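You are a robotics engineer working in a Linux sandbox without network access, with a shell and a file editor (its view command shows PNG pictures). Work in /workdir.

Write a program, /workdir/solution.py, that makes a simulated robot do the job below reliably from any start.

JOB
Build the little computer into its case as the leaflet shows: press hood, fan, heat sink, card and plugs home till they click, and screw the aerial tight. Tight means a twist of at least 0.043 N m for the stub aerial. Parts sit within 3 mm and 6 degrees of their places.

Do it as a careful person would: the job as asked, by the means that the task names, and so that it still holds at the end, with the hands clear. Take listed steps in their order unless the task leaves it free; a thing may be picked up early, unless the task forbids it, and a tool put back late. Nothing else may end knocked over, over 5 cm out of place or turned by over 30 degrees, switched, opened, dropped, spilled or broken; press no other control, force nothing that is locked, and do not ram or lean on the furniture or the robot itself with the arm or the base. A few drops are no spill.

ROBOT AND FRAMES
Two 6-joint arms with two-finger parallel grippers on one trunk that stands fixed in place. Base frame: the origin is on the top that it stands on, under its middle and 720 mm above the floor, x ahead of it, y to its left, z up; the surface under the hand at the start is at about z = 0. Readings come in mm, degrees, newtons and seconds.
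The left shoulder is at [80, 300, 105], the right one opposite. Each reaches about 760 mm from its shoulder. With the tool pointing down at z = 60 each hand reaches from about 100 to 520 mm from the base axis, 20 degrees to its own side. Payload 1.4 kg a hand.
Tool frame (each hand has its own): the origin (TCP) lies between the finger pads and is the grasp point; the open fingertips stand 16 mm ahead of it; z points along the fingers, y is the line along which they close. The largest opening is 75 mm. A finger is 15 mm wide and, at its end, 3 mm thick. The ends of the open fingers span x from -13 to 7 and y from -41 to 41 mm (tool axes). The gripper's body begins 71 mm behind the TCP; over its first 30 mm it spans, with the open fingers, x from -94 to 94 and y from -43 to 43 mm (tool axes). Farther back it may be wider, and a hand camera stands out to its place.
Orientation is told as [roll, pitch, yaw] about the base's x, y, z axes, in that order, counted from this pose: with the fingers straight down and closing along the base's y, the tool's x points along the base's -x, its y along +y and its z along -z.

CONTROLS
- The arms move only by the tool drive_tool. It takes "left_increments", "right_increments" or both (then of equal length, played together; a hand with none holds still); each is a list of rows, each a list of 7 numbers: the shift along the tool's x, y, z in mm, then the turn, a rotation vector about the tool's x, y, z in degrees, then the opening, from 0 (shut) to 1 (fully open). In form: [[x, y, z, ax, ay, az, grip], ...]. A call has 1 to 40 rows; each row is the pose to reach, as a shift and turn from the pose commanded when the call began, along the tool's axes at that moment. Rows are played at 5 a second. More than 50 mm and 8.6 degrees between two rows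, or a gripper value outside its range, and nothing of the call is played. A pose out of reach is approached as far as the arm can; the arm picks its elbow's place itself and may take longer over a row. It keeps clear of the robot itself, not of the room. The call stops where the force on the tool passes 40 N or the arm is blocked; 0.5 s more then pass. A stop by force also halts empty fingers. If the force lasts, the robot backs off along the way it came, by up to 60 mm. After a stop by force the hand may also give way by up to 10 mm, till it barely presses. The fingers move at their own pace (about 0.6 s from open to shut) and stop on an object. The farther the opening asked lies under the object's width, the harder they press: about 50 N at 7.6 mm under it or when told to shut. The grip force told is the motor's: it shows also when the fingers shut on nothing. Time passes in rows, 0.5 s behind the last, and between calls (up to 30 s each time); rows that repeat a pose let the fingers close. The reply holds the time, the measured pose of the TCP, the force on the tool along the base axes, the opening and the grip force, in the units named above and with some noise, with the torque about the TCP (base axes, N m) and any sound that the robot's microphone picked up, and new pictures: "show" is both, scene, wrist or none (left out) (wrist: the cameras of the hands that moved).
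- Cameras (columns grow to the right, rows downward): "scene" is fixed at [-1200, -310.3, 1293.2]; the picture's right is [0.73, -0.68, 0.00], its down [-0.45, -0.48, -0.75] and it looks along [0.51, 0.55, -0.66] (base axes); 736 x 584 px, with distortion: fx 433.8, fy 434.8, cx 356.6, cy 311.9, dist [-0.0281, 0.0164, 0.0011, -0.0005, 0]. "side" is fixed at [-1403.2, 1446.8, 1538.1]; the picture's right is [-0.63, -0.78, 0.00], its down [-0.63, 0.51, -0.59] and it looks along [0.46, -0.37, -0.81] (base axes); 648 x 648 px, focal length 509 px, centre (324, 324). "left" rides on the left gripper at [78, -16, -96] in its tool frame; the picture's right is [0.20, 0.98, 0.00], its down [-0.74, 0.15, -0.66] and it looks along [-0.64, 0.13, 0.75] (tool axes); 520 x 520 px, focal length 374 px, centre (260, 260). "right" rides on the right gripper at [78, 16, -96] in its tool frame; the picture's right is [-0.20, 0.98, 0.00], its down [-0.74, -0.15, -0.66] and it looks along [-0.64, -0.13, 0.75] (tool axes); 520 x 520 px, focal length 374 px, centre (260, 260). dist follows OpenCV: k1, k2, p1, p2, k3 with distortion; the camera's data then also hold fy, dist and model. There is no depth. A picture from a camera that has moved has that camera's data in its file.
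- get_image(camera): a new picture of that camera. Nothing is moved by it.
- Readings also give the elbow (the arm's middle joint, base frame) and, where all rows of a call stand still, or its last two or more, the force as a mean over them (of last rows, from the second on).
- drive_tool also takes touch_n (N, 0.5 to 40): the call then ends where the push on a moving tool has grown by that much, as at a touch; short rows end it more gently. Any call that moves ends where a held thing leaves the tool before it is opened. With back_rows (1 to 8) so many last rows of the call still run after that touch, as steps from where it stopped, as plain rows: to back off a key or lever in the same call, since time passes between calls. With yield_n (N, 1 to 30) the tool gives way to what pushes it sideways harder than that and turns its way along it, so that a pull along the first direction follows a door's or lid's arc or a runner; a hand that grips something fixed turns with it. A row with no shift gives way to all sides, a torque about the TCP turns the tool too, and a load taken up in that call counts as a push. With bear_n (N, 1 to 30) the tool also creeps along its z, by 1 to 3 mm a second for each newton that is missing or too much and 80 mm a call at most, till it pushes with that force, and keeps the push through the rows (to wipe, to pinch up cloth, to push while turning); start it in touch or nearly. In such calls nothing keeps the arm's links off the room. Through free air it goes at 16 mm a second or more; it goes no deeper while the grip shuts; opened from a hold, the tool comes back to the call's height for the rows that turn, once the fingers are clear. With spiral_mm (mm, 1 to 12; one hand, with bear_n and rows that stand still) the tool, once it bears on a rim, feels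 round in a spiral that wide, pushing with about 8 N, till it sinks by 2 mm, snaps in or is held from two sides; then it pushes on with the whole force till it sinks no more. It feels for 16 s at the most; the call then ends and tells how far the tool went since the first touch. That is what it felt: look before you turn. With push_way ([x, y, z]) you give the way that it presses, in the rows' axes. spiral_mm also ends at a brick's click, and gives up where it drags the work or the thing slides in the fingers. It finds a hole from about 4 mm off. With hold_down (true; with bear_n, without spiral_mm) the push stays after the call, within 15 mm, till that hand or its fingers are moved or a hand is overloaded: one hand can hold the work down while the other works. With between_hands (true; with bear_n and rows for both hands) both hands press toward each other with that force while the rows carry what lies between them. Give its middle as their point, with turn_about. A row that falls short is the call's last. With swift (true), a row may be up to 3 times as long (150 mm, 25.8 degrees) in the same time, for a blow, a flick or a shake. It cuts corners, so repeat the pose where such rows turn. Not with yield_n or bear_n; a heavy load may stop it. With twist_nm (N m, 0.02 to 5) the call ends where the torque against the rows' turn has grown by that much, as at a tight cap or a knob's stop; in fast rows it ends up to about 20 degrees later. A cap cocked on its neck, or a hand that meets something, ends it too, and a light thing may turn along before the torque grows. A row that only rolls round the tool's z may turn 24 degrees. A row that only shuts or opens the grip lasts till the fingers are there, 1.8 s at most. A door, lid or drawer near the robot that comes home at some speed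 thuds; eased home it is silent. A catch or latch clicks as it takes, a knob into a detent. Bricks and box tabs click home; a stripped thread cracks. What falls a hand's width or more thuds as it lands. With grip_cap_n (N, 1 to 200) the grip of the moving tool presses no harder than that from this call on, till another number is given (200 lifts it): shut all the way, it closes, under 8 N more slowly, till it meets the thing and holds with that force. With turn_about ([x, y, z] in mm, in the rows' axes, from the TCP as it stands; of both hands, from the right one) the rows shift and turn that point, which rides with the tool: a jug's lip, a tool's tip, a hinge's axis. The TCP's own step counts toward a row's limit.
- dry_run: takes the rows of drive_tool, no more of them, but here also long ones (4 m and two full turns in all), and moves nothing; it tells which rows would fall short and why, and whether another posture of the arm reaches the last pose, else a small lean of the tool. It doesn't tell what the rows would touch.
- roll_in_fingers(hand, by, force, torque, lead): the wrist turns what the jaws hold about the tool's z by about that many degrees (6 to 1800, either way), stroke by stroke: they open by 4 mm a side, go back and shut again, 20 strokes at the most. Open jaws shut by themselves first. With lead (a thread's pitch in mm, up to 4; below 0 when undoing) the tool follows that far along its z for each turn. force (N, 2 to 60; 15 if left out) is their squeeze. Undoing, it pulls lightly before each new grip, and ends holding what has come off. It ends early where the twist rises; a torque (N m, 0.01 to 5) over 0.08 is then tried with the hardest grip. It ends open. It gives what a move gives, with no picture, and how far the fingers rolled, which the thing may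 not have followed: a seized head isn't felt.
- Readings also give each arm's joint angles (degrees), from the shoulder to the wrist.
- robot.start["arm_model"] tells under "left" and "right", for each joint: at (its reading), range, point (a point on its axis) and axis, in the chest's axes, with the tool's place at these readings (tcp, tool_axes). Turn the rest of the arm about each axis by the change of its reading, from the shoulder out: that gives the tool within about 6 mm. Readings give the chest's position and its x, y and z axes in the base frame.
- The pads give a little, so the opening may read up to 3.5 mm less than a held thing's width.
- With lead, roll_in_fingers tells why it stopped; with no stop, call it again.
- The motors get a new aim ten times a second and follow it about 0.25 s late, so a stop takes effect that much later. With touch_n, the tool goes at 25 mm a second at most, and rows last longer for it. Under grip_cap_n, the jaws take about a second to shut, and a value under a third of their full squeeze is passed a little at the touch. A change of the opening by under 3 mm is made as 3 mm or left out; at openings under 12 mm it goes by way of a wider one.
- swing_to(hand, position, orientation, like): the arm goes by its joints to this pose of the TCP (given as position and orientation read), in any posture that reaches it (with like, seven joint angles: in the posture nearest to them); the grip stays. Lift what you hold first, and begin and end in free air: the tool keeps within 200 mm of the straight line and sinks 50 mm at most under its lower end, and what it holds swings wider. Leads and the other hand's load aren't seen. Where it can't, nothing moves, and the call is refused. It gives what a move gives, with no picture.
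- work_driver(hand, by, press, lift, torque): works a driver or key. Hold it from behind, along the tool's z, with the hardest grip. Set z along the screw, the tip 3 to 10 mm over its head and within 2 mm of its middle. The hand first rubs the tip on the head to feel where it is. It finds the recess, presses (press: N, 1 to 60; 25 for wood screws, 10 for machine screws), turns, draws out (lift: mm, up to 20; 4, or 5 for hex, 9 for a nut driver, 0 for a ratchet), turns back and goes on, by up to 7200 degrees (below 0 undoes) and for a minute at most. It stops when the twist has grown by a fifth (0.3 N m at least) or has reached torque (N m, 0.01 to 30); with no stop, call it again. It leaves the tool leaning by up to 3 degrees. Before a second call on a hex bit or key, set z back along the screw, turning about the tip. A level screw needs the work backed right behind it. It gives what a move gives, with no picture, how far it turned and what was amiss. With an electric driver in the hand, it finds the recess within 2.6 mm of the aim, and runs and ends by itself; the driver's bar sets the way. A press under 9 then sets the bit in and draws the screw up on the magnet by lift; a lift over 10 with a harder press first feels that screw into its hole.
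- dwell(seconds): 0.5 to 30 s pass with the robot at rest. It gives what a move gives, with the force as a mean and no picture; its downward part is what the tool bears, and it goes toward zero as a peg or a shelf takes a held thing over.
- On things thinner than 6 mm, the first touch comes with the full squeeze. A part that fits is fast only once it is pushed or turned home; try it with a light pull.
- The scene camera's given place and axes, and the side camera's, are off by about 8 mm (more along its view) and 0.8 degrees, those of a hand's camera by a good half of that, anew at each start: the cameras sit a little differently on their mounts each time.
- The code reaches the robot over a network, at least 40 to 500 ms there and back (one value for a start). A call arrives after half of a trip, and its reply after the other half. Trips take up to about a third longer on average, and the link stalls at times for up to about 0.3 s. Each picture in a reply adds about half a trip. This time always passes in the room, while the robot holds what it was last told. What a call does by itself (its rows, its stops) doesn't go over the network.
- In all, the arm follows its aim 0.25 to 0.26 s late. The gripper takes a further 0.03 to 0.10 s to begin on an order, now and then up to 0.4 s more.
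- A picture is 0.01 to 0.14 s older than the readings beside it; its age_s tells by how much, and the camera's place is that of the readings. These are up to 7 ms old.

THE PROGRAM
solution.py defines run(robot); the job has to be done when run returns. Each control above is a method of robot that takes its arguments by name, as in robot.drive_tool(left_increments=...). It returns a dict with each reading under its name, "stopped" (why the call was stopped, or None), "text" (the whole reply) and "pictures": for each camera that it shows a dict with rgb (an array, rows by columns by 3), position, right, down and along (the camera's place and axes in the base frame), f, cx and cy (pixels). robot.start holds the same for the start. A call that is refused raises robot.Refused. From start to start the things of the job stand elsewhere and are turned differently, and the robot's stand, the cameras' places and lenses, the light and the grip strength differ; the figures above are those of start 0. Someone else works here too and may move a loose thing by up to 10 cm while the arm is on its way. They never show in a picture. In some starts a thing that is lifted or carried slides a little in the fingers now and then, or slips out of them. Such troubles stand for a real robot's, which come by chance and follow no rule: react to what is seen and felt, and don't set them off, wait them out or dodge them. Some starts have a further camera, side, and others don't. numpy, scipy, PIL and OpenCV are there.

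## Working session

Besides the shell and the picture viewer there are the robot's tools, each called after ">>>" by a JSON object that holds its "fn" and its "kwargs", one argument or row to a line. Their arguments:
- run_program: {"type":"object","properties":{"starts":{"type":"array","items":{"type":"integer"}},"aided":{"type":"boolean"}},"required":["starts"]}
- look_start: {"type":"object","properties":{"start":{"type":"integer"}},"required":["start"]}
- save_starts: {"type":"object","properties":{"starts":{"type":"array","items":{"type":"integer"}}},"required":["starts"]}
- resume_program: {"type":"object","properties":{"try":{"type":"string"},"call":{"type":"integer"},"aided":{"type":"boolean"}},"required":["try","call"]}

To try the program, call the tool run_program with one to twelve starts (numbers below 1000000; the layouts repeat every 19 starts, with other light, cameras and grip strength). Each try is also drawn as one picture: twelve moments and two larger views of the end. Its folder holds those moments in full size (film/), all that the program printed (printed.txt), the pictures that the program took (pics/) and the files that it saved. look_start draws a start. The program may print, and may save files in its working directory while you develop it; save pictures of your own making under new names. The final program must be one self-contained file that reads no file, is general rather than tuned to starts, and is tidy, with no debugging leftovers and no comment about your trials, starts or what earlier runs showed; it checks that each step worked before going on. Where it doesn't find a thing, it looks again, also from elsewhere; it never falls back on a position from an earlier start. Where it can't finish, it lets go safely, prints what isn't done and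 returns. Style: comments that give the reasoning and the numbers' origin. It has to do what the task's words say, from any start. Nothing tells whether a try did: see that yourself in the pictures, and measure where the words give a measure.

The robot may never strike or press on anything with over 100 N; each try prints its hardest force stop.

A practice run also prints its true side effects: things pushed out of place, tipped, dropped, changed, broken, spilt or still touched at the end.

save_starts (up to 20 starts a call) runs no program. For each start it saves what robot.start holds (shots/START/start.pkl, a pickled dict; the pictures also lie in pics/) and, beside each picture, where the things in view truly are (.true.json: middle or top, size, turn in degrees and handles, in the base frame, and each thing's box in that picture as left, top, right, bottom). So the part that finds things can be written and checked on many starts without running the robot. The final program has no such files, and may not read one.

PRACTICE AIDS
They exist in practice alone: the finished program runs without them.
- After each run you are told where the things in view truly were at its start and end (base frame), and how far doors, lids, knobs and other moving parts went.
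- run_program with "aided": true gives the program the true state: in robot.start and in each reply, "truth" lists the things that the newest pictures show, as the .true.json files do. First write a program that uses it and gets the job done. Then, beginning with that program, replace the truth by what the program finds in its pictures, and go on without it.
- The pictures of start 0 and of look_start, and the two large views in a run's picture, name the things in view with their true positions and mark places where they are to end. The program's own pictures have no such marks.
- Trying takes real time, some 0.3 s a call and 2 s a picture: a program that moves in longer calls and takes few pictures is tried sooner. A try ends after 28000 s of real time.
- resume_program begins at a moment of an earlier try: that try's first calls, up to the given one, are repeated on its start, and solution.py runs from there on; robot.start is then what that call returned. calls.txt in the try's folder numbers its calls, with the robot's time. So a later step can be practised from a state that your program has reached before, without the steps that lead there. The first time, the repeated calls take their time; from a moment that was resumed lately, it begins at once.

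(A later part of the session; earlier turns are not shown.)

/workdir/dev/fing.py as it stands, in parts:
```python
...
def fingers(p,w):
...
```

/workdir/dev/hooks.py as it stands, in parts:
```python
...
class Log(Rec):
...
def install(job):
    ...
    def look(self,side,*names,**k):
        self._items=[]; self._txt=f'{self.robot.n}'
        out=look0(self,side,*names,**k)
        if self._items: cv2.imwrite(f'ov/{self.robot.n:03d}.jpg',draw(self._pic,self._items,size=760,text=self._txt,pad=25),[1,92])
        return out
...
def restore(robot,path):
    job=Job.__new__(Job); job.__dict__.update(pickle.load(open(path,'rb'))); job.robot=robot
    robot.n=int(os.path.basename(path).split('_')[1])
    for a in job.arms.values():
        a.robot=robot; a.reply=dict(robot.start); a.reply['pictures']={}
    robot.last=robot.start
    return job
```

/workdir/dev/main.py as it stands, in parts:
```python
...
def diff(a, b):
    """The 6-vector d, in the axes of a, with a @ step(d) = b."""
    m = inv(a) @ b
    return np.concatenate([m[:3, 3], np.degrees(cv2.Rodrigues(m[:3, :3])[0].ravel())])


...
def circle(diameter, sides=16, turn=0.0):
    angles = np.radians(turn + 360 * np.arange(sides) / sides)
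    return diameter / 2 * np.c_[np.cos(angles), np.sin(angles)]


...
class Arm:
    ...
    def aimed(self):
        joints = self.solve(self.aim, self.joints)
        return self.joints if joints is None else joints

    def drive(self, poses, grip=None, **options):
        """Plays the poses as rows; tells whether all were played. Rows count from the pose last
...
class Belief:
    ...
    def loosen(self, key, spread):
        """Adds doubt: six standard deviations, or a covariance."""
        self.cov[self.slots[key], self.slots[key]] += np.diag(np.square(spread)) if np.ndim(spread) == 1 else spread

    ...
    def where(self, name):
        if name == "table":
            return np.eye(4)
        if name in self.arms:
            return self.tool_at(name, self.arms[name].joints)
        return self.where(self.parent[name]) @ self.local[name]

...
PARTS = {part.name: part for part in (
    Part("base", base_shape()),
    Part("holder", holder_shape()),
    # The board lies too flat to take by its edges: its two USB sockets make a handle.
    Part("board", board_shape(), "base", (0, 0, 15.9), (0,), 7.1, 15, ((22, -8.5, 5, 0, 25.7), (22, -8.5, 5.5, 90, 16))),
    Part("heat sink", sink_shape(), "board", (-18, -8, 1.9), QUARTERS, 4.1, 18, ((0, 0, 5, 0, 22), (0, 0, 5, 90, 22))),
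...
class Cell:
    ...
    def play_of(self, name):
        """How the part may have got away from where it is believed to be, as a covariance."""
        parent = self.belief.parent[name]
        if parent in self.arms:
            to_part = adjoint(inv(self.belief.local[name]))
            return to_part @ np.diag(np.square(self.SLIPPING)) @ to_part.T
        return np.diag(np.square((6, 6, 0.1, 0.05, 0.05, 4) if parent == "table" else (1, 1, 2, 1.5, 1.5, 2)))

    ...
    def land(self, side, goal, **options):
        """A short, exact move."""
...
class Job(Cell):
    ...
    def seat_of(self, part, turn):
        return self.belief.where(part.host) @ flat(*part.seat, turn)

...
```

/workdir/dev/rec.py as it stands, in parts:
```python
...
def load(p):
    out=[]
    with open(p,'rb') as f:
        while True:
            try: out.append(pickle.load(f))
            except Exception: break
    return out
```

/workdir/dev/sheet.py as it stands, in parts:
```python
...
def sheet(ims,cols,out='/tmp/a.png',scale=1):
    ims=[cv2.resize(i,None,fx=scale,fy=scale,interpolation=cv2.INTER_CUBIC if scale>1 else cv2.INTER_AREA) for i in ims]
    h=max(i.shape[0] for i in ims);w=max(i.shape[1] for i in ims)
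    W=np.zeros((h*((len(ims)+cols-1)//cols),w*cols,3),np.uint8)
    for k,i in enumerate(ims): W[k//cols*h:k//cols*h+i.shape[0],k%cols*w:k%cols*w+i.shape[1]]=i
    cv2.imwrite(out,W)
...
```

```bash
cd /workdir; cat solution.py dev/hooks.py dev/viz.py dev/sheet.py dev/build.py dev/rec.py; cat dev/lay.txt | head -80
```

```text
import sys; sys.path.insert(0,'/workdir/dev')
from hooks import *
def survey(job):
    robot=job.robot
    from_truth(job,robot.start)
    for side in job.arms:
        print('fingers',job.see_fingers(side,job.picture(side)))
    for side in job.arms: job.play(side,[job.PARKED])
    for side in job.arms:
        for j1 in (-45,0,45):
            q=np.array([j1,-20,105,75,55,90.]); job.play(side,[q],[q],grip=0,show='wrist'); robot.note('survey',side=side)
            from_truth(job,robot.last); pic=job.picture(side)
            eye=inv(job.belief.where(side+' eye'))
            names=[n for n in('base','hood','board','holder','fan','heat sink','card') if n in job.belief.parent and pic.inside(carry(eye@job.belief.where(n),PARTS[n].shape.sparse)).mean()>.6]
            job.look(side,*names)
        job.play(side,[job.PARKED])
def run(robot):
    robot=Log(robot); job=Job(robot); install(job); B=job.belief
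    survey(job); save(job,'survey')
    part=PARTS['board']; t=time.process_time(); plans=job.plans(part); print(len(plans),time.process_time()-t,[(p.side,p.width,round(p.merit,1)) for p in plans[:6]])
    if not plans: return
    plan=plans[0]; side=plan.side; arm=job.arms[side]
    job.pick(part,plan); print('opening',arm.opening,arm.reply[side+'_finger_force'],diff(inv(plan.grasp),B.local[part.name])); save(job,'picked')
    job.over(side,job.seat_of(part,plan.turn)@plan.grasp,100,show='wrist')
    job.line_up(part,plan,part.lead+3); save(job,'lined')
    job.land(side,job.seat_of(part,plan.turn)@inv(B.local[part.name]),show='wrist')
    job.look(side,'base',part.name); print('seat error',diff(job.seat_of(part,plan.turn),B.where(part.name)),arm.reply[side+'_ft_force'])
    arm.drive([arm.aim]*2,grip=(plan.width+8)/75); B.attach(part.name,'base'); job.held[side]=None
    job.play(side,job.climb(side,arm.joints,90)[1:],show='wrist'); job.look(side,'base',part.name); print('seat error',diff(job.seat_of(part,plan.turn),B.where(part.name)))
    save(job,'board')
"""Development hooks: logs, overlays, truth-based finding."""
import sys,os,time,pickle; sys.path.insert(0,'/workdir/dev')
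import main
from viz import *
from rec import Rec
TRUE={'base':'case base','holder':'plug holder','board':'computer board','heat sink':'heat sink','card':'servo card','hood':'case hood','fan':'cooling fan','aerial':'stub aerial','receiver':'trackball receiver','stick':'memory stick'}
def extra(r): return [l for l in r['text'].split('\n') if not l.startswith(('left_','right_','chest','time','head')) and 'joints allow' not in l]
def truth_of(r,name):
    for t in r.get('truth') or []:
        if t['name']==TRUE[name]: return t
class Log(Rec):
    def __getattr__(s,n):
        fn=Rec.__getattr__(s,n)
        def call(**kw):
            r=fn(**kw); s.last=r; e=extra(r) if 'text' in r else []
            if (e and n!='get_image') or r.get('stopped'): print(f'   [{s.n} {n} t={r.get("time_s")}]',r.get('stopped'),e,flush=True)
            return r
        return call
def install(job):
    os.makedirs('ov',exist_ok=True)
    cls=type(job); see0=cls.see; look0=cls.look
    def see(self,side,picture,name,*a,**k):
        t=time.process_time(); before=self.belief.local[name]
        ok=see0(self,side,picture,name,*a,**k); _,fit,others,at=self.last
        print(f'   see {self.robot.n} {name} {fit.score:.2f} px {fit.pixels:.0f} innov',diff(at,fit.at) if fit.score else None,'own',diff(before,self.belief.local[name]),f'{time.process_time()-t:.2f}s','' if ok else 'FAIL',flush=True)
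        self._items.append((PARTS[name].shape,fit.at if fit.score else at,others)); self._txt+=f'\n{name} {fit.score:.2f}'; self._pic=picture
        self.robot.note('fit',name=name,side=side,at=fit.at,score=fit.score,info=fit.info,joints=self.arms[side].joints,world=self.belief.where(name))
        return ok
    def look(self,side,*names,**k):
        self._items=[]; self._txt=f'{self.robot.n}'
        out=look0(self,side,*names,**k)
        if self._items: cv2.imwrite(f'ov/{self.robot.n:03d}.jpg',draw(self._pic,self._items,size=760,text=self._txt,pad=25),[1,92])
        return out
    cls.see=see; cls.look=look; job._items=[]; job._txt=''
def from_truth(job,r):
    for name in PARTS:
        t=truth_of(r,name)
        if t and name not in job.belief.parent and name not in IN_HOLDER:
            job.belief.put(name,'table',flat(*t['centre'][:2],0,t['yaw']),(.5,.5,.2,.1,.1,.5))
            if name=='holder':
                for n,p in IN_HOLDER.items(): job.belief.put(n,'holder',flat(*p),(.5,.5,.3,.7,.7,1.5))
def save(job,tag):
    rob=job.robot; job.robot=None
    rep={}
    for h,a in job.arms.items(): a.robot=None; rep[h]=a.reply; a.reply=None
    st={k:v for k,v in job.__dict__.items() if k not in('last','_items','_pic')}
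    pickle.dump(st,open(f'state_{rob.n:03d}_{tag}.pkl','wb'))
    job.robot=rob
    for h,a in job.arms.items(): a.robot=rob; a.reply=rep[h]
    print('STATE',rob.n,tag,'t',rob.last.get('time_s'),'cpu',round(time.process_time(),1),flush=True)
def restore(robot,path):
    job=Job.__new__(Job); job.__dict__.update(pickle.load(open(path,'rb'))); job.robot=robot
    robot.n=int(os.path.basename(path).split('_')[1])
    for a in job.arms.values():
        a.robot=robot; a.reply=dict(robot.start); a.reply['pictures']={}
    robot.last=robot.start
    return job
import sys; sys.path.insert(0,'/workdir/dev')
from main import *
from sheet import sheet
np.set_printoptions(precision=2,suppress=True,linewidth=190)
COLS=[(0,255,255),(255,0,255),(0,255,0),(0,0,255),(255,255,0),(255,128,0),(255,255,255)]*3
def draw(pic,items,scale=2,pad=14,box=None,gain=1.5,text='',size=None):
    """items: (shape, at, others)"""
    uvs=[pic.lines(s,at,pic.visible(s,at,o))[1] for s,at,o in items]
    al=np.concatenate(uvs+[np.zeros((0,2))])
    if box is None and len(al):
        lo=np.maximum(al.min(0).astype(int)-pad,0); hi=np.minimum(al.max(0).astype(int)+pad,520)
    else:
        box=box or (0,0,520,520); lo,hi=np.array(box[:2]),np.array(box[2:])
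    if size: scale=min(size/max(hi-lo),6)
    im=pic.rgb[lo[1]:hi[1],lo[0]:hi[0],::-1]
    im=cv2.resize((255*(im/255.)**(1/gain)).astype(np.uint8),None,fx=scale,fy=scale,interpolation=cv2.INTER_CUBIC)
    for uv,col in zip(uvs,COLS):
        for u,v in np.round((uv-lo+.5)*scale-.5).astype(int):
            if u>=0 and v>=0: im[v:v+1+(scale>3),u:u+1+(scale>3)]=col
    im=np.ascontiguousarray(im[::-1,::-1])
    for i,t in enumerate(text.split('\n')):
        cv2.putText(im,t,(3,14+15*i),0,.45,(0,0,0),3); cv2.putText(im,t,(3,14+15*i),0,.45,(255,255,255),1)
    return im
import sys,cv2,numpy as np
def sheet(ims,cols,out='/tmp/a.png',scale=1):
    ims=[cv2.resize(i,None,fx=scale,fy=scale,interpolation=cv2.INTER_CUBIC if scale>1 else cv2.INTER_AREA) for i in ims]
    h=max(i.shape[0] for i in ims);w=max(i.shape[1] for i in ims)
    W=np.zeros((h*((len(ims)+cols-1)//cols),w*cols,3),np.uint8)
    for k,i in enumerate(ims): W[k//cols*h:k//cols*h+i.shape[0],k%cols*w:k%cols*w+i.shape[1]]=i
    cv2.imwrite(out,W)
if __name__=='__main__':
    ims=[]
    for f in sys.argv[3:]:
        i=cv2.imread(f); cv2.putText(i,f.split('/')[-1][:-4],(4,14),0,.45,(0,255,255),1); ims.append(i)
    sheet(ims,int(sys.argv[1]),scale=float(sys.argv[2]))
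import glob
src=''.join(open(f).read() for f in sorted(glob.glob('/workdir/src/p*.py')))
open('/workdir/dev/main.py','w').write(src)
"""Development recorder: wraps the robot, keeps every call and reply."""
import pickle,os,time
class Rec:
    def __init__(s,robot,name='log.pkl'):
        s._r=robot; s.start=robot.start; s.Refused=robot.Refused
        s.f=open(name,'wb'); s.put('start',{},robot.start); s.n=0
    def put(s,*a): pickle.dump(a,s.f); s.f.flush()
    def note(s,tag,**kw): s.put('note',dict(tag=tag),kw)
    def __getattr__(s,n):
        fn=getattr(s._r,n)
        def call(**kw):
            r=fn(**kw); s.n+=1; s.put(n,kw,r); return r
        return call
def load(p):
    out=[]
    with open(p,'rb') as f:
        while True:
            try: out.append(pickle.load(f))
            except Exception: break
    return out
== start 0 ['scene', 'right', 'left', 'side'] [398.1, 294.8, 106.8] [398.3, -294.3, 124.9] [-0.0, 0.0, 105.0]
   case base              [347.0, 18.0, 12.0] [150.0, 100.0, 23.0] -91.0 0 [0.0, 23.0] 
   computer board         [77.0, 140.0, 9.0] [88.0, 56.0, 17.0] 129.0 0 [0.0, 17.0] 
   heat sink              [415.0, 247.0, 9.0] [22.0, 22.0, 18.0] -121.0 0 [0.0, 18.0] 
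   servo card             [214.0, 29.0, 13.0] [33.0, 8.0, 25.0] 20.0 0 [0.0, 25.0] 
   case hood              [297.0, 203.0, 22.0] [118.0, 59.0, 44.0] 93.0 0 [0.0, 44.0] 
   cooling fan            [159.0, -54.0, 8.0] [34.0, 34.0, 15.0] -70.0 0 [0.0, 15.0] 
   stub aerial            [311.0, -218.0, 58.0] [12.0, 12.0, 92.0] -99.0 0 [12.0, 104.0] 
   trackball receiver     [272.0, -209.0, 37.0] [18.0, 8.0, 49.0] -99.0 0 [12.0, 61.0] 
   memory stick           [281.0, -154.0, 41.0] [18.0, 8.0, 57.0] -99.0 0 [12.0, 69.0] 
   wrist rest             [307.0, 430.0, 12.0] [120.0, 38.0, 24.0] 0.0 0 [0.0, 24.0] 
   plug holder            [296.0, -185.0, 11.0] [110.0, 80.0, 22.0] -99.0 0 [0.0, 22.0] 
   small dish             [232.0, 345.0, 11.0] [66.0, 66.0, 22.0] -90.0 0 [0.0, 22.0] 
   trackball ball         [221.0, -330.0, 25.0] [40.0, 40.0, 40.0] 10.0 0 [5.0, 45.0] 
   small dish             [221.0, -330.0, 11.0] [66.0, 66.0, 22.0] -92.0 0 [0.0, 22.0] 
   leaflet                [533.0, -109.0, 118.0] [420.0, 235.0, 236.0] -90.0 0 [0.0, 236.0] 
   key cap                [347.0, 520.0, 8.0] [26.0, 26.0, 15.0] -90.0 0 [0.0, 15.0] 
== start 1 ['scene', 'right', 'left', 'side'] [397.6, 293.6, 117.7] [397.8, -294.6, 125.0] [0.0, -0.1, 105.2]
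   case base              [288.0, -62.0, 12.0] [150.0, 100.0, 23.0] -103.0 0 [0.0, 23.0] 
   computer board         [90.0, 26.0, 9.0] [88.0, 56.0, 17.0] -87.0 0 [0.0, 17.0] 
   heat sink              [249.0, 114.0, 9.0] [22.0, 22.0, 18.0] 117.0 0 [0.0, 18.0] 
   servo card             [148.0, -135.0, 13.0] [33.0, 8.0, 25.0] 64.0 0 [0.0, 25.0] 
   case hood              [355.0, 101.0, 22.0] [118.0, 59.0, 44.0] 152.0 0 [0.0, 44.0] 
   cooling fan            [166.0, -46.0, 8.0] [34.0, 34.0, 15.0] -168.0 0 [0.0, 15.0] 
   stub aerial            [243.0, -259.0, 58.0] [12.0, 12.0, 92.0] -104.0 0 [12.0, 104.0] 
   memory stick           [218.0, -193.0, 41.0] [18.0, 8.0, 57.0] -104.0 0 [12.0, 69.0] 
   trackball ball         [354.0, -361.0, 25.0] [40.0, 40.0, 40.0] 16.0 0 [5.0, 45.0] 
   small dish             [354.0, -361.0, 11.0] [66.0, 66.0, 22.0] -86.0 0 [0.0, 22.0] 
   wrist rest             [307.0, 380.0, 12.0] [120.0, 38.0, 24.0] 0.0 0 [0.0, 24.0] 
   small dish             [232.0, 295.0, 11.0] [66.0, 66.0, 22.0] -90.0 0 [0.0, 22.0] 
   key cap                [347.0, 470.0, 8.0] [26.0, 26.0, 15.0] -90.0 0 [0.0, 15.0] 
   plug holder            [231.0, -225.0, 11.0] [110.0, 80.0, 22.0] -104.0 0 [0.0, 22.0] 
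   resin ball             [427.0, 535.0, 33.0] [52.0, 52.0, 52.0] -90.0 0 [7.0, 59.0] 
   ball rest              [427.0, 535.0, 6.0] [48.0, 48.0, 12.0] -90.0 0 [0.0, 12.0] 
== start 2 ['scene', 'right', 'left', 'side'] [398.0, 294.3, 115.3] [398.2, -294.2, 123.9] [-0.0, -0.1, 105.0]
   case base              [305.0, 17.0, 12.0] [150.0, 100.0, 23.0] -1.0 0 [0.0, 23.0] 
   computer board         [170.0, 184.0, 9.0] [88.0, 56.0, 17.0] -71.0 0 [0.0, 17.0] 
   heat sink              [117.0, 58.0, 9.0] [22.0, 22.0, 18.0] -34.0 0 [0.0, 18.0] 
   servo card             [350.0, -176.0, 13.0] [33.0, 8.0, 25.0] 155.0 0 [0.0, 25.0] 
   case hood              [450.0, 308.0, 22.0] [118.0, 59.0, 44.0] 88.0 0 [0.0, 44.0] 
   cooling fan            [216.0, -222.0, 8.0] [34.0, 34.0, 15.0] -62.0 0 [0.0, 15.0] 
   stub aerial            [255.0, -139.0, 58.0] [12.0, 12.0, 92.0] -85.0 0 [12.0, 104.0] 
   trackball receiver     [215.0, -141.0, 37.0] [18.0, 8.0, 49.0] -85.0 0 [12.0, 61.0] 
   memory stick           [210.0, -85.0, 41.0] [18.0, 8.0, 57.0] -85.0 0 [12.0, 69.0] 
   trackball ball         [347.0, -312.0, 25.0] [40.0, 40.0, 40.0] -2.0 0 [5.0, 45.0] 
   small dish             [347.0, -312.0, 11.0] [66.0, 66.0, 22.0] -104.0 0 [0.0, 22.0] 
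   small dish             [232.0, 395.0, 11.0] [66.0, 66.0, 22.0] -90.0 0 [0.0, 22.0] 
   wrist rest             [307.0, 480.0, 12.0] [120.0, 38.0, 24.0] 0.0 0 [0.0, 24.0] 
   plug holder            [233.0, -111.0, 11.0] [110.0, 80.0, 22.0] -85.0 0 [0.0, 22.0] 
   key cap                [347.0, 570.0, 8.0] [26.0, 26.0, 15.0] -90.0 0 [0.0, 15.0] 
   leaflet                [589.0, 7.0, 118.0] [420.0, 235.0, 236.0] -96.0 0 [0.0, 236.0] 
== start 3 ['scene', 'right', 'left', 'side'] [397.4, 294.0, 117.4] [397.1, -295.2, 125.0] [0.2, -0.0, 105.0]
   case base              [328.0, -59.0, 12.0] [150.0, 100.0, 23.0] 72.0 0 [0.0, 23.0] 
   computer board         [212.0, 98.0, 9.0] [88.0, 56.0, 17.0] 114.0 0 [0.0, 17.0] 
   servo card             [255.0, -199.0, 13.0] [33.0, 8.0, 25.0] -174.0 0 [0.0, 25.0] 
   case hood              [377.0, 143.0, 22.0] [118.0, 59.0, 44.0] -61.0 0 [0.0, 44.0] 
   cooling fan            [182.0, -151.0, 8.0] [34.0, 34.0, 15.0] -61.0 0 [0.0, 15.0] 
   stub aerial            [321.0, -328.0, 58.0] [12.0, 12.0, 92.0] -86.0 0 [12.0, 104.0] 
   trackball receiver     [281.0, -329.0, 37.0] [18.0, 8.0, 49.0] -86.0 0 [12.0, 61.0] 
   memory stick           [277.0, -273.0, 41.0] [18.0, 8.0, 57.0] -86.0 0 [12.0, 69.0] 
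   wrist rest             [307.0, 330.0, 12.0] [120.0, 38.0, 24.0] 0.0 0 [0.0, 24.0] 
   plug holder            [299.0, -300.0, 11.0] [110.0, 80.0, 22.0] -86.0 0 [0.0, 22.0] 
   key cap                [347.0, 420.0, 8.0] [26.0, 26.0, 15.0] -90.0 0 [0.0, 15.0] 
   trackball ball         [331.0, -426.0, 25.0] [40.0, 40.0, 40.0] 39.0 0 [5.0, 45.0] 
   small dish             [331.0, -426.0, 11.0] [66.0, 66.0, 22.0] -63.0 0 [0.0, 22.0] 
   leaflet                [552.0, -179.0, 118.0] [420.0, 235.0, 236.0] -87.0 0 [0.0, 236.0] 
   small dish             [232.0, 245.0, 11.0] [66.0, 66.0, 22.0] -90.0 0 [0.0, 22.0] 
   key switch             [287.0, 435.0, 11.0] [14.0, 14.0, 21.0] -90.0 0 [0.0, 21.0] 
== start 4 ['scene', 'right', 'left', 'side'] [397.4, 294.4, 117.8] [398.5, -293.7, 125.5] [0.1, -0.1, 105.1]
   case base              [152.0, -57.0, 12.0] [150.0, 100.0, 23.0] 107.0 0 [0.0, 23.0] 
   computer board         [205.0, 189.0, 9.0] [88.0, 56.0, 17.0] 73.0 0 [0.0, 17.0] 
   heat sink              [318.0, 150.0, 9.0] [22.0, 22.0, 18.0] -54.0 0 [0.0, 18.0] 
   servo card             [314.0, 73.0, 13.0] [33.0, 8.0, 25.0] 52.0 0 [0.0, 25.0] 
   case hood              [390.0, 264.0, 22.0] [118.0, 59.0, 44.0] 69.0 0 [0.0, 44.0] 
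   cooling fan            [335.0, -31.0, 8.0] [34.0, 34.0, 15.0] 18.0 0 [0.0, 15.0] 
   stub aerial            [325.0, -169.0, 58.0] [12.0, 12.0, 92.0] -96.0 0 [12.0, 104.0] 
   trackball receiver     [285.0, -162.0, 37.0] [18.0, 8.0, 49.0] -96.0 0 [12.0, 61.0] 
   memory stick           [291.0, -107.0, 41.0] [18.0, 8.0, 57.0] -96.0 0 [12.0, 69.0] 
   trackball ball         [337.0, -336.0, 25.0] [40.0, 40.0, 40.0] -6.0 0 [5.0, 45.0] 
   small dish             [337.0, -336.0, 11.0] [66.0, 66.0, 22.0] -108.0 0 [0.0, 22.0] 
```

```bash
cd /workdir; ls runs/008_start6 runs/008_start6/ov; cat runs/008_start6/printed.txt | cut -c1-260
```

```text
runs/008_start6:
calls.txt
film
film.png
log.pkl
ov
pics
printed.txt
solution.py
state_010_survey.pkl
state_013_picked.pkl
state_019_lined.pkl
state_022_board.pkl

runs/008_start6/ov:
003.jpg
004.jpg
005.jpg
008.jpg
009.jpg
011.jpg
012.jpg
013.jpg
014.jpg
015.jpg
016.jpg
017.jpg
018.jpg
019.jpg
020.jpg
022.jpg
fingers True
fingers True
   see 3 hood 0.81 px 1074 innov [-13.56   1.65   2.4    0.92   1.8    0.05] own [-0.02 -0.02  0.    0.   -0.   -0.01] 0.18s 
   see 4 base 0.73 px 1245 innov [-4.31 -7.8   1.34 -0.36  0.93 -1.04] own [-0.   -0.24  0.03  0.04  0.05 -0.61] 0.29s 
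   see 4 hood 0.00 px 0 innov None own [0. 0. 0. 0. 0. 0.] 0.02s FAIL
   see 4 board 0.68 px 1045 innov [ 1.55 -1.2  -2.29 -0.49 -0.37  0.08] own [ 0.45 -0.59 -0.19 -0.   -0.03  0.29] 0.18s 
   see 4 heat sink 0.47 px 900 innov [ 0.81  0.14 -0.46  0.1  -0.11  0.07] own [ 0.47  0.14 -0.05  0.03  0.01  0.03] 0.19s 
   see 4 card 0.77 px 56 innov [-0.08  0.04 -0.04  0.01 -0.02 -0.24] own [0. 0. 0. 0. 0. 0.] 0.01s FAIL
   see 5 base 0.00 px 0 innov None own [0. 0. 0. 0. 0. 0.] 0.02s FAIL
   see 5 board 0.00 px 0 innov None own [0. 0. 0. 0. 0. 0.] 0.02s FAIL
   see 5 holder 0.74 px 666 innov [ 4.12  0.08  4.11  0.47 -0.53 -0.15] own [ 0.09 -0.04 -0.03  0.05 -0.06  0.09] 0.14s 
   see 5 fan 0.80 px 329 innov [-1.03  0.88 -0.07 -0.    0.03  0.16] own [-0.34  0.41 -0.02 -0.01  0.02  0.03] 0.02s 
   see 5 heat sink 0.36 px 420 innov [-1.27  0.22 -0.12 -0.03 -0.05  0.1 ] own [0. 0. 0. 0. 0. 0.] 0.09s FAIL
   see 5 card 0.64 px 265 innov [-0.3   0.4  -0.03  0.02  0.01 -0.16] own [-0.14  0.18 -0.02  0.01 -0.   -0.2 ] 0.04s 
   see 8 holder 0.75 px 445 innov [ 2.9   2.54 -8.65 -0.43 -1.01 -0.19] own [-0.01  0.   -0.01  0.   -0.   -0.01] 0.11s 
   see 8 card 0.71 px 288 innov [-0.28  0.72  1.67  0.07 -0.89  0.08] own [-0.06  0.19  0.13 -0.03 -0.   -0.08] 0.08s 
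   see 9 base 0.80 px 1174 innov [-1.41  2.22  5.76  0.06 -0.37  0.06] own [-0.05 -0.03  0.07 -0.09  0.04 -0.03] 0.08s 
   see 9 board 0.70 px 1053 innov [-0.23  0.68  2.32  0.41  0.33 -0.11] own [-0.02  0.21  0.17 -0.    0.02 -0.03] 0.15s 
   see 9 holder 0.00 px 0 innov None own [0. 0. 0. 0. 0. 0.] 0.02s FAIL
   see 9 fan 0.82 px 346 innov [ 0.78 -0.37 -0.89 -0.09 -0.08 -0.05] own [ 0.39 -0.14 -0.03  0.   -0.   -0.05] 0.02s 
   see 9 heat sink 0.46 px 579 innov [-0.32  0.17 -0.02 -0.06 -0.01 -0.07] own [-0.21  0.1  -0.04 -0.02  0.   -0.06] 0.08s 
   see 9 card 0.70 px 18 innov [-1.39 -2.43 -0.   -0.    0.   -0.71] own [0. 0. 0. 0. 0. 0.] 0.02s FAIL
STATE 10 survey t 27.3 cpu 2.8
10 0.17525437600000027 [('left', 16, np.float64(16.0)), ('left', 25.7, np.float64(15.0)), ('left', 25.7, np.float64(10.5)), ('left', 16, np.float64(9.7)), ('left', 16, np.float64(9.2)), ('left', 25.7, np.float64(8.0))]
   see 11 board 0.68 px 1849 innov [-0.94 -0.89 -0.25 -0.35  0.55 -0.26] own [ 0.02 -0.01  0.   -0.01  0.01 -0.02] 0.25s 
   see 12 board 0.72 px 2412 innov [-1.27 -0.79 -0.19 -0.04 -0.01  0.05] own [-0.02  0.01 -0.01 -0.    0.02  0.01] 0.25s 
   see 13 board 0.72 px 2374 innov [ 0.98  0.21  0.04 -0.04 -0.26 -0.23] own [ 0.66  0.23  0.04 -0.02 -0.29 -0.25] 0.22s 
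opening 15.0 52.0 [-0.33 -1.96  0.45 -1.02 -0.1   0.5 ]
STATE 13 picked t 35.0 cpu 3.9
   see 14 base 0.70 px 1139 innov [ 0.1  -1.73  0.47  0.02 -0.1   0.06] own [ 0.03 -0.03  0.03  0.05  0.01  0.  ] 0.26s 
   see 14 board 0.63 px 2381 innov [ 0.39  0.1   0.14  0.11  0.03 -0.04] own [ 0.16  0.07  0.07  0.08  0.   -0.03] 0.19s 
  line up board [ 0.57 -1.02 61.03 -1.61 -0.79  1.13] []
   see 15 base 0.75 px 1532 innov [-0.79 -0.14  1.05 -0.01 -0.11  0.11] own [ 0.01 -0.    0.02 -0.   -0.01  0.  ] 0.25s 
   see 15 board 0.57 px 2381 innov [ 0.29  0.19  0.29 -0.09 -0.03  0.03] own [ 0.09  0.09  0.12 -0.03 -0.04  0.01] 0.18s 
  line up board [ 1.49  2.61 -1.15 -0.02 -0.58  0.14] []
   see 16 base 0.71 px 1516 innov [ 0.25  0.22  0.39  0.06  0.09 -0.  ] own [-0.   -0.01  0.    0.01  0.01  0.  ] 0.26s 
   see 16 board 0.55 px 2381 innov [ 0.22  0.13  0.21 -0.06 -0.04  0.01] own [ 0.05  0.05  0.07 -0.02 -0.03  0.01] 0.20s 
  line up board [ 1.77 -0.13  1.56 -0.09 -0.23 -0.24] []
   see 17 base 0.72 px 1614 innov [-0.08  0.24 -0.05  0.04  0.04 -0.02] own [-0. -0.  0.  0.  0. -0.] 0.25s 
   see 17 board 0.57 px 2382 innov [ 0.17  0.1   0.13 -0.02 -0.02 -0.01] own [ 0.03  0.03  0.04 -0.   -0.02  0.  ] 0.18s 
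  line up board [-1.07  0.69 -0.78  0.08  0.09  0.18] []
   see 18 base 0.73 px 1601 innov [-0.04 -0.02  0.06 -0.01  0.02  0.03] own [-0.  0.  0.  0.  0.  0.] 0.23s 
   see 18 board 0.57 px 2382 innov [ 0.14  0.07  0.09 -0.01 -0.01 -0.03] own [ 0.03  0.02  0.02  0.   -0.01 -0.  ] 0.18s 
  line up board [-0.75  1.04 -0.93 -0.12 -0.11  0.17] []
   see 19 base 0.71 px 1568 innov [ 0.1  -0.02  0.2   0.02  0.06 -0.04] own [-0. -0.  0.  0.  0. -0.] 0.28s 
   see 19 board 0.57 px 2382 innov [ 0.12  0.07  0.08 -0.03 -0.02 -0.02] own [ 0.02  0.02  0.02 -0.01 -0.01 -0.  ] 0.19s 
  line up board [-0.05 -0.26 -0.29  0.06 -0.03 -0.11] []
STATE 19 lined t 50.9 cpu 6.8
   see 20 base 0.69 px 1533 innov [ 0.   -0.37 -0.35 -0.05  0.11 -0.  ] own [-0. -0. -0.  0.  0.  0.] 0.25s 
   see 20 board 0.56 px 2385 innov [ 0.11  0.07  0.08 -0.04 -0.02 -0.03] own [ 0.02  0.01  0.02 -0.01 -0.01 -0.  ] 0.17s 
seat error [ 0.72 -2.22  7.77 -0.3  -0.38 -0.09] [1.4, -0.9, 7.1]
   see 22 base 0.72 px 1410 innov [-0.88  1.49  2.26  0.17  0.12  0.1 ] own [-0.    0.    0.02 -0.01 -0.    0.  ] 0.22s 
   see 22 board 0.62 px 2341 innov [ 0.13 -0.5   0.03  0.02 -0.01 -0.04] own [ 0.04 -0.16  0.   -0.01 -0.   -0.02] 0.16s 
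seat error [ 0.84 -1.43  8.38 -0.22 -0.4  -0.02]
STATE 22 board t 57.0 cpu 7.7
```

View /workdir/start0/pics/000_scene.png

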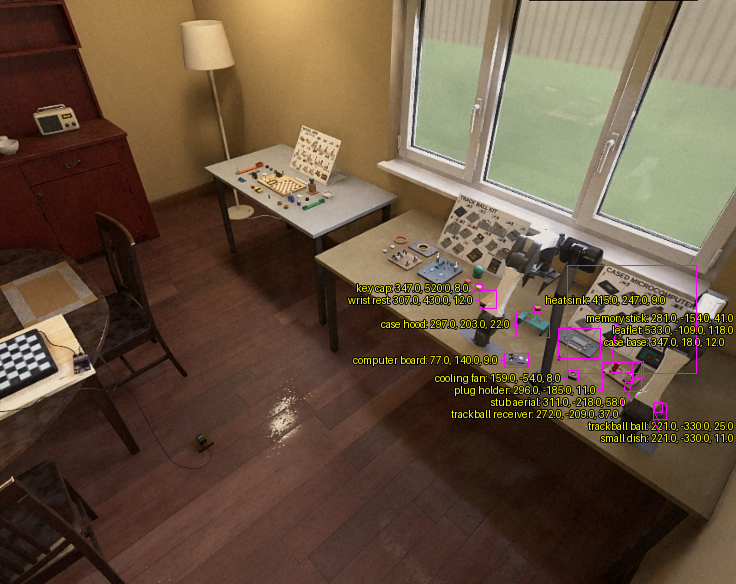

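```bash
cd /workdir/runs/008_start6/ov; python /workdir/dev/sheet.py 2 1 013.jpg 019.jpg 020.jpg 022.jpg; cat ../calls.txt | cut -c1-200 | tail -14
```

```text
9 24.2 s drive_tool
10 27.3 s drive_tool
11 30.5 s drive_tool
12 33.4 s drive_tool
13 35.0 s drive_tool
14 38.4 s drive_tool
15 41.3 s drive_tool
16 43.7 s drive_tool
17 46.1 s drive_tool
18 48.5 s drive_tool
19 50.9 s drive_tool
20 53.3 s drive_tool
21 56.0 s drive_tool
22 57.0 s drive_tool
```

View /tmp/a.png

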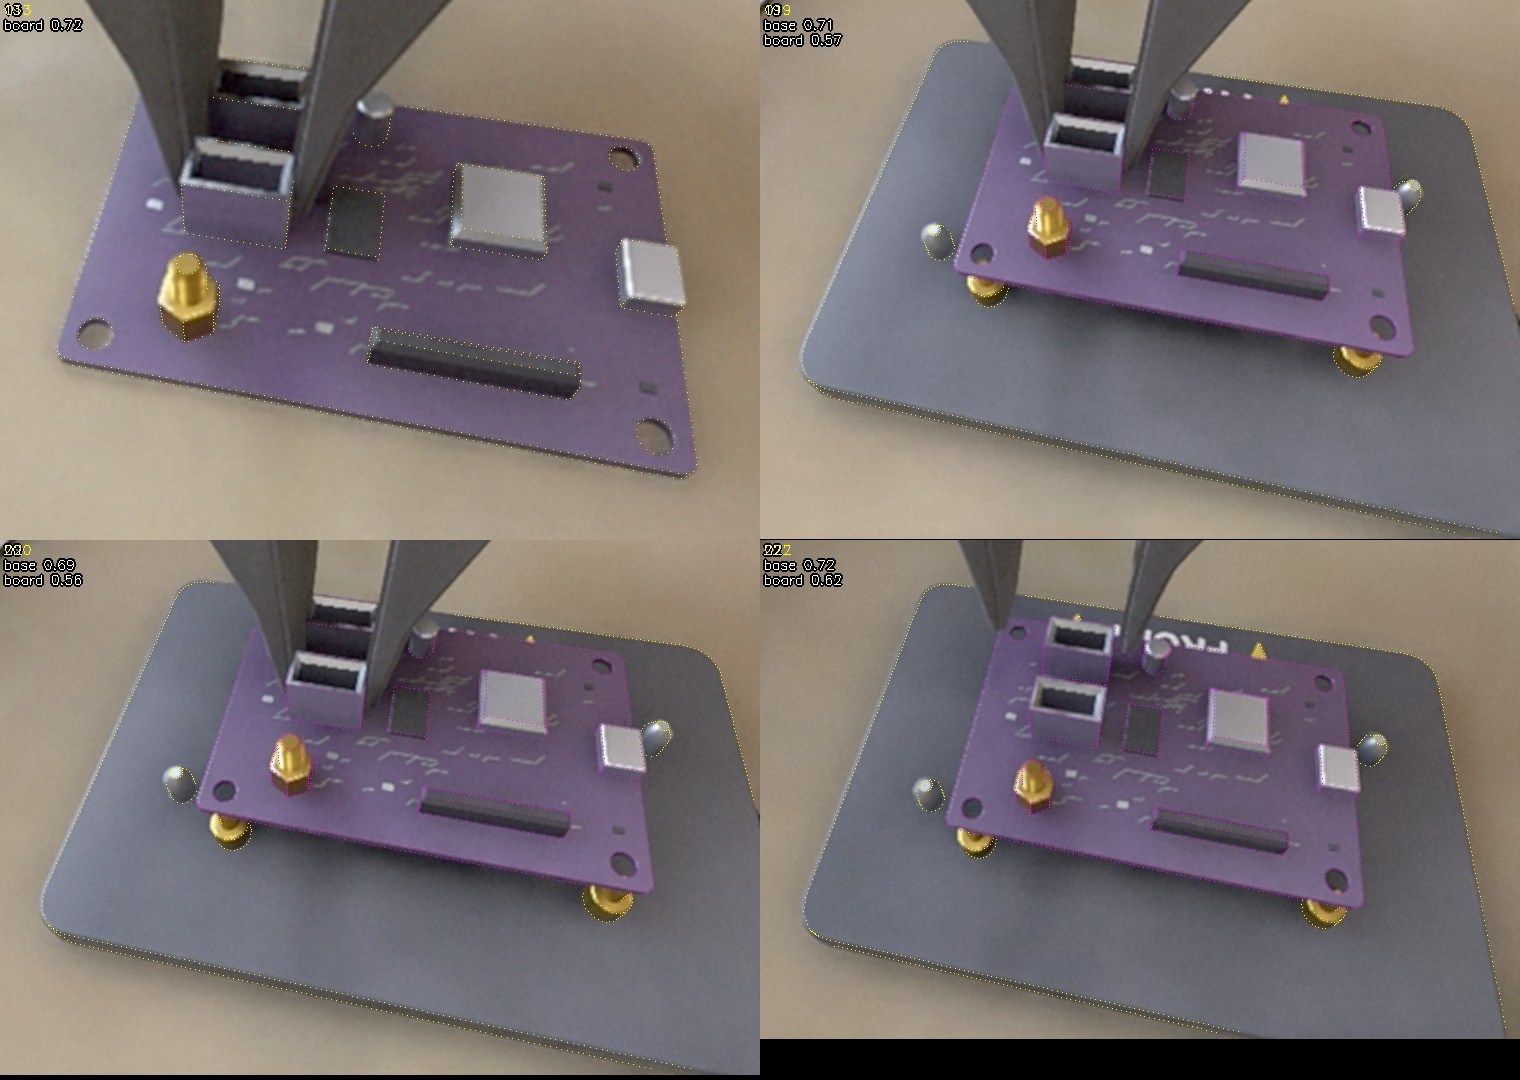

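```bash
cd /workdir; cat > solution.py <<'EOF'
import sys; sys.path.insert(0,'/workdir/dev')
from hooks import *
def run(robot):
    robot=Log(robot); job=restore(robot,'/workdir/runs/008_start6/state_019_lined.pkl'); install(job); B=job.belief
    part=PARTS['board']; side='left'; arm=job.arms[side]
    def rep(tag):
        B.loosen(part.name,job.play_of(part.name)/50)
        job.look(side,'base',part.name); print(tag,'seat error',diff(job.seat_of(part,0),B.where(part.name)),arm.reply[side+'_ft_force'],'aim-q',arm.aimed()-arm.joints,'t',arm.reply['time_s'])
    rep('start')
    way=(B.where(side)[:3,:3].T@[0,0,-1.]).tolist()
    arm.drive([arm.aim]*10,bear_n=5,push_way=way,show='wrist'); print(arm.reply['text']); rep('bear5')
    arm.drive([arm.aim]*10,bear_n=10,spiral_mm=3,push_way=way,show='wrist'); rep('spiral')
    arm.drive([arm.aim]*3,show='wrist'); rep('still')
    arm.drive([arm.aim]*3,grip=25/75,show='wrist'); rep('open')
EOF
```

```text
(no output)
```

>>> {"fn": "resume_program", "kwargs": {
  "try": "008_start6",
  "call": 19
}}

```text
start 6: the program ran to its end; ended at 77 s after 5 calls; force stops 0; side effects: pc board is still touched; picture: runs/009_start6/film.png
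truly, at the start (base frame, mm): case base middle [288.0, 92.0, 12.0], turned 6.0 degrees; computer board middle [195.0, 214.0, 9.0], turned 19.0 degrees; heat sink middle [150.0, 33.0, 9.0], turned 28.0 degrees; servo card middle [319.0, -56.0, 13.0], turned -3.0 degrees; case hood middle [366.0, 329.0, 22.0], turned -88.0 degrees; cooling fan middle [102.0, -128.0, 8.0], turned 94.0 degrees; stub aerial middle [275.0, -198.0, 58.0], turned -102.0 degrees; trackball receiver middle [236.0, -188.0, 37.0], turned -102.0 degrees; memory stick middle [248.0, -133.0, 41.0], turned -102.0 degrees; trackball ball middle [392.0, -305.0, 25.0], turned 26.0 degrees; small dish middle [392.0, -305.0, 11.0], turned -76.0 degrees; wrist rest middle [307.0, 430.0, 12.0], turned 0.0 degrees; small dish middle [232.0, 345.0, 11.0], turned -90.0 degrees; plug holder middle [261.0, -165.0, 11.0], turned -102.0 degrees; key cap middle [347.0, 520.0, 8.0], turned -90.0 degrees; leaflet middle [548.0, 52.0, 118.0], turned -90.0 degrees
truly, at the end (base frame, mm): case base middle [288.0, 92.0, 12.0], turned 6.0 degrees; computer board middle [287.0, 92.0, 25.0], turned 6.0 degrees; heat sink middle [150.0, 33.0, 9.0], turned 28.0 degrees; servo card middle [319.0, -56.0, 13.0], turned -3.0 degrees; case hood middle [366.0, 329.0, 22.0], turned -88.0 degrees; cooling fan middle [102.0, -128.0, 8.0], turned 94.0 degrees; stub aerial middle [275.0, -198.0, 58.0], turned -102.0 degrees; trackball receiver middle [236.0, -188.0, 37.0], turned -102.0 degrees; memory stick middle [248.0, -133.0, 41.0], turned -102.0 degrees; trackball ball middle [392.0, -305.0, 25.0], turned 26.0 degrees; small dish middle [392.0, -305.0, 11.0], turned -76.0 degrees; leaflet middle [548.0, 52.0, 118.0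], turned -90.0 degrees; plug holder middle [261.0, -165.0, 11.0], turned -102.0 degrees; small dish middle [232.0, 345.0, 11.0], turned -90.0 degrees; wrist rest middle [307.0, 430.0, 12.0], turned 0.0 degrees; key cap middle [347.0, 520.0, 8.0], turned -90.0 degrees
] 0.18s 
start seat error [ 0.15 -0.11  9.91  0.01 -0.14 -0.1 ] [-0.2, 0.9, 2.3] aim-q [ 0.37  0.93  0.77 -0.58  0.74  0.61] t 50.9
time_s: 54.3
left_position: [306.8, 75.5, 36.6]
left_orientation: [0.8, -0.8, -85.6]
left_ft_force: [2.0, -1.0, 7.8]
left_mean force: [1.07, -0.67, 5.35]
left_wrist_torque: [-0.13, 0.16, -0.03]
left_opening: 15.0
left_finger_force: 52.4
left_joint angles: [47.1, 22.4, 0.0, 97.9, 58.6, 90.2, -38.5]
left_elbow: [141.8, 211.9, 349.1]
right_position: [258.5, -352.7, 163.3]
right_orientation: [0.4, -6.1, -14.7]
right_ft_force: [-1.9, 1.0, -1.1]
right_mean force: [-1.79, 1.4, -1.8]
right_wrist_torque: [0.0, -0.07, -0.07]
right_opening: 0.0
right_finger_force: 39.0
right_joint angles: [-15.1, -9.9, 0.0, 104.1, 79.6, 89.6, -0.4]
right_elbow: [36.1, -293.0, 364.8]
left joints allow a turn about the tool's z of: [80.0, -160.0]
chest position: [-0.0, -0.1, 105.0]
chest axes: [[1.0, 0.0, 0.0001], [0.0, 1.0, 0.0], [-0.0001, 0.0, 1.0]]
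   see 21 base 0.73 px 1753 innov [ 0.21  0.12  0.55  0.25 -0.19  0.04] own [ 0.   -0.    0.    0.01 -0.    0.  ] 0.26s 
   see 21 board 0.57 px 2301 innov [ 0.09  0.03  0.07 -0.07 -0.03 -0.01] own [ 0.04  0.02  0.06 -0.06 -0.03 -0.01] 0.20s 
bear5 seat error [-0.2  -0.26  0.62  0.15 -0.27 -0.02] [2.0, -1.0, 7.8] aim-q [ 0.16  0.29 -0.51  1.23  0.39  0.31] t 54.3
   [22 drive_tool t=71.8] None ['the left tool went since the first touch: [0.0, 0.1, -0.2]']
   see 22 base 0.72 px 1786 innov [-0.51 -0.42 -0.27  0.15  0.03  0.04] own [-0.  0. -0.  0.  0.  0.] 0.27s 
   see 22 board 0.57 px 2311 innov [-0.09  0.02  0.45 -0.87  0.85 -0.29] own [-0.14  0.    0.4  -0.83  0.62 -0.24] 0.20s 
spiral seat error [ 0.05 -0.16  0.11 -0.61 -0.71 -0.29] [-1.0, 1.9, 8.6] aim-q [-0.32  0.71 -1.3   2.14 -0.47 -0.16] t 71.8
   see 23 base 0.72 px 1744 innov [-0.08 -0.1  -0.06  0.15 -0.03  0.04] own [-0.  0. -0.  0.  0.  0.] 0.25s 
   see 23 board 0.58 px 2297 innov [ 0.05  0.02  0.04 -0.03  0.37 -0.12] own [-0.02  0.02  0.04 -0.02  0.26 -0.09] 0.19s 
still seat error [ 0.08 -0.1   0.19 -0.67 -0.45 -0.41] [-0.3, 1.6, 9.4] aim-q [-0.32  0.71 -1.3   2.14 -0.47 -0.16] t 73.6
   see 24 base 0.72 px 1728 innov [ 0.62  0.96  1.32  0.14 -0.06  0.09] own [-0.    0.    0.01  0.   -0.    0.01] 0.25s 
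   see 24 board 0.57 px 2370 innov [-0.86 -0.05 -0.13  0.02  0.49  0.5 ] own [-0.42 -0.07 -0.13  0.    0.39  0.4 ] 0.18s 
open seat error [ 0.28  0.22  0.77 -0.68 -0.17  0.04] [-1.0, 0.8, 0.3] aim-q [-0.15  0.89 -1.2   1.9  -0.69 -0.09] t 76.5
```

```bash
cd /workdir
python - <<'EOF'
import sys; sys.path.insert(0,'/workdir/dev')
from viz import *
import pickle
ims=[]
for s in (0,4,9):
    st=pickle.load(open(f'/workdir/shots/{s}/start.pkl','rb'))
    for cam in ('scene','side'):
        if cam not in st['pictures']: continue
        p=st['pictures'][cam]; R=np.c_[p['right'],p['down'],p['along']]
        def pr(P):
            c=(np.array(P,float)-p['position'])@R; return p['f']*c[:2]/c[2]+[p['cx'],p['cy']],c[2]
        uv,z=pr((0,0,150)); u,v=uv.astype(int)
        im=p['rgb'][max(v-70,0):v+70,max(u-70,0):u+70,::-1]; im=cv2.resize((255*(im/255.)**.7).astype(np.uint8),None,fx=4,fy=4,interpolation=cv2.INTER_CUBIC)
        for P in [(0,0,0),(0,0,100),(0,0,200),(0,0,300),(50,0,0),(0,50,0),(-50,0,0),(0,-50,0)]:
            q=(pr(P)[0]-[max(u-70,0),max(v-70,0)])*4; cv2.circle(im,tuple(q.astype(int)),2,(0,255,0),-1)
        cv2.putText(im,f'{s} {cam} {z/p["f"]/4:.2f}mm/px',(4,14),0,.5,(0,255,255),1); ims.append(im)
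sheet(ims[:6],3)
EOF
```

```text
(no output)
```

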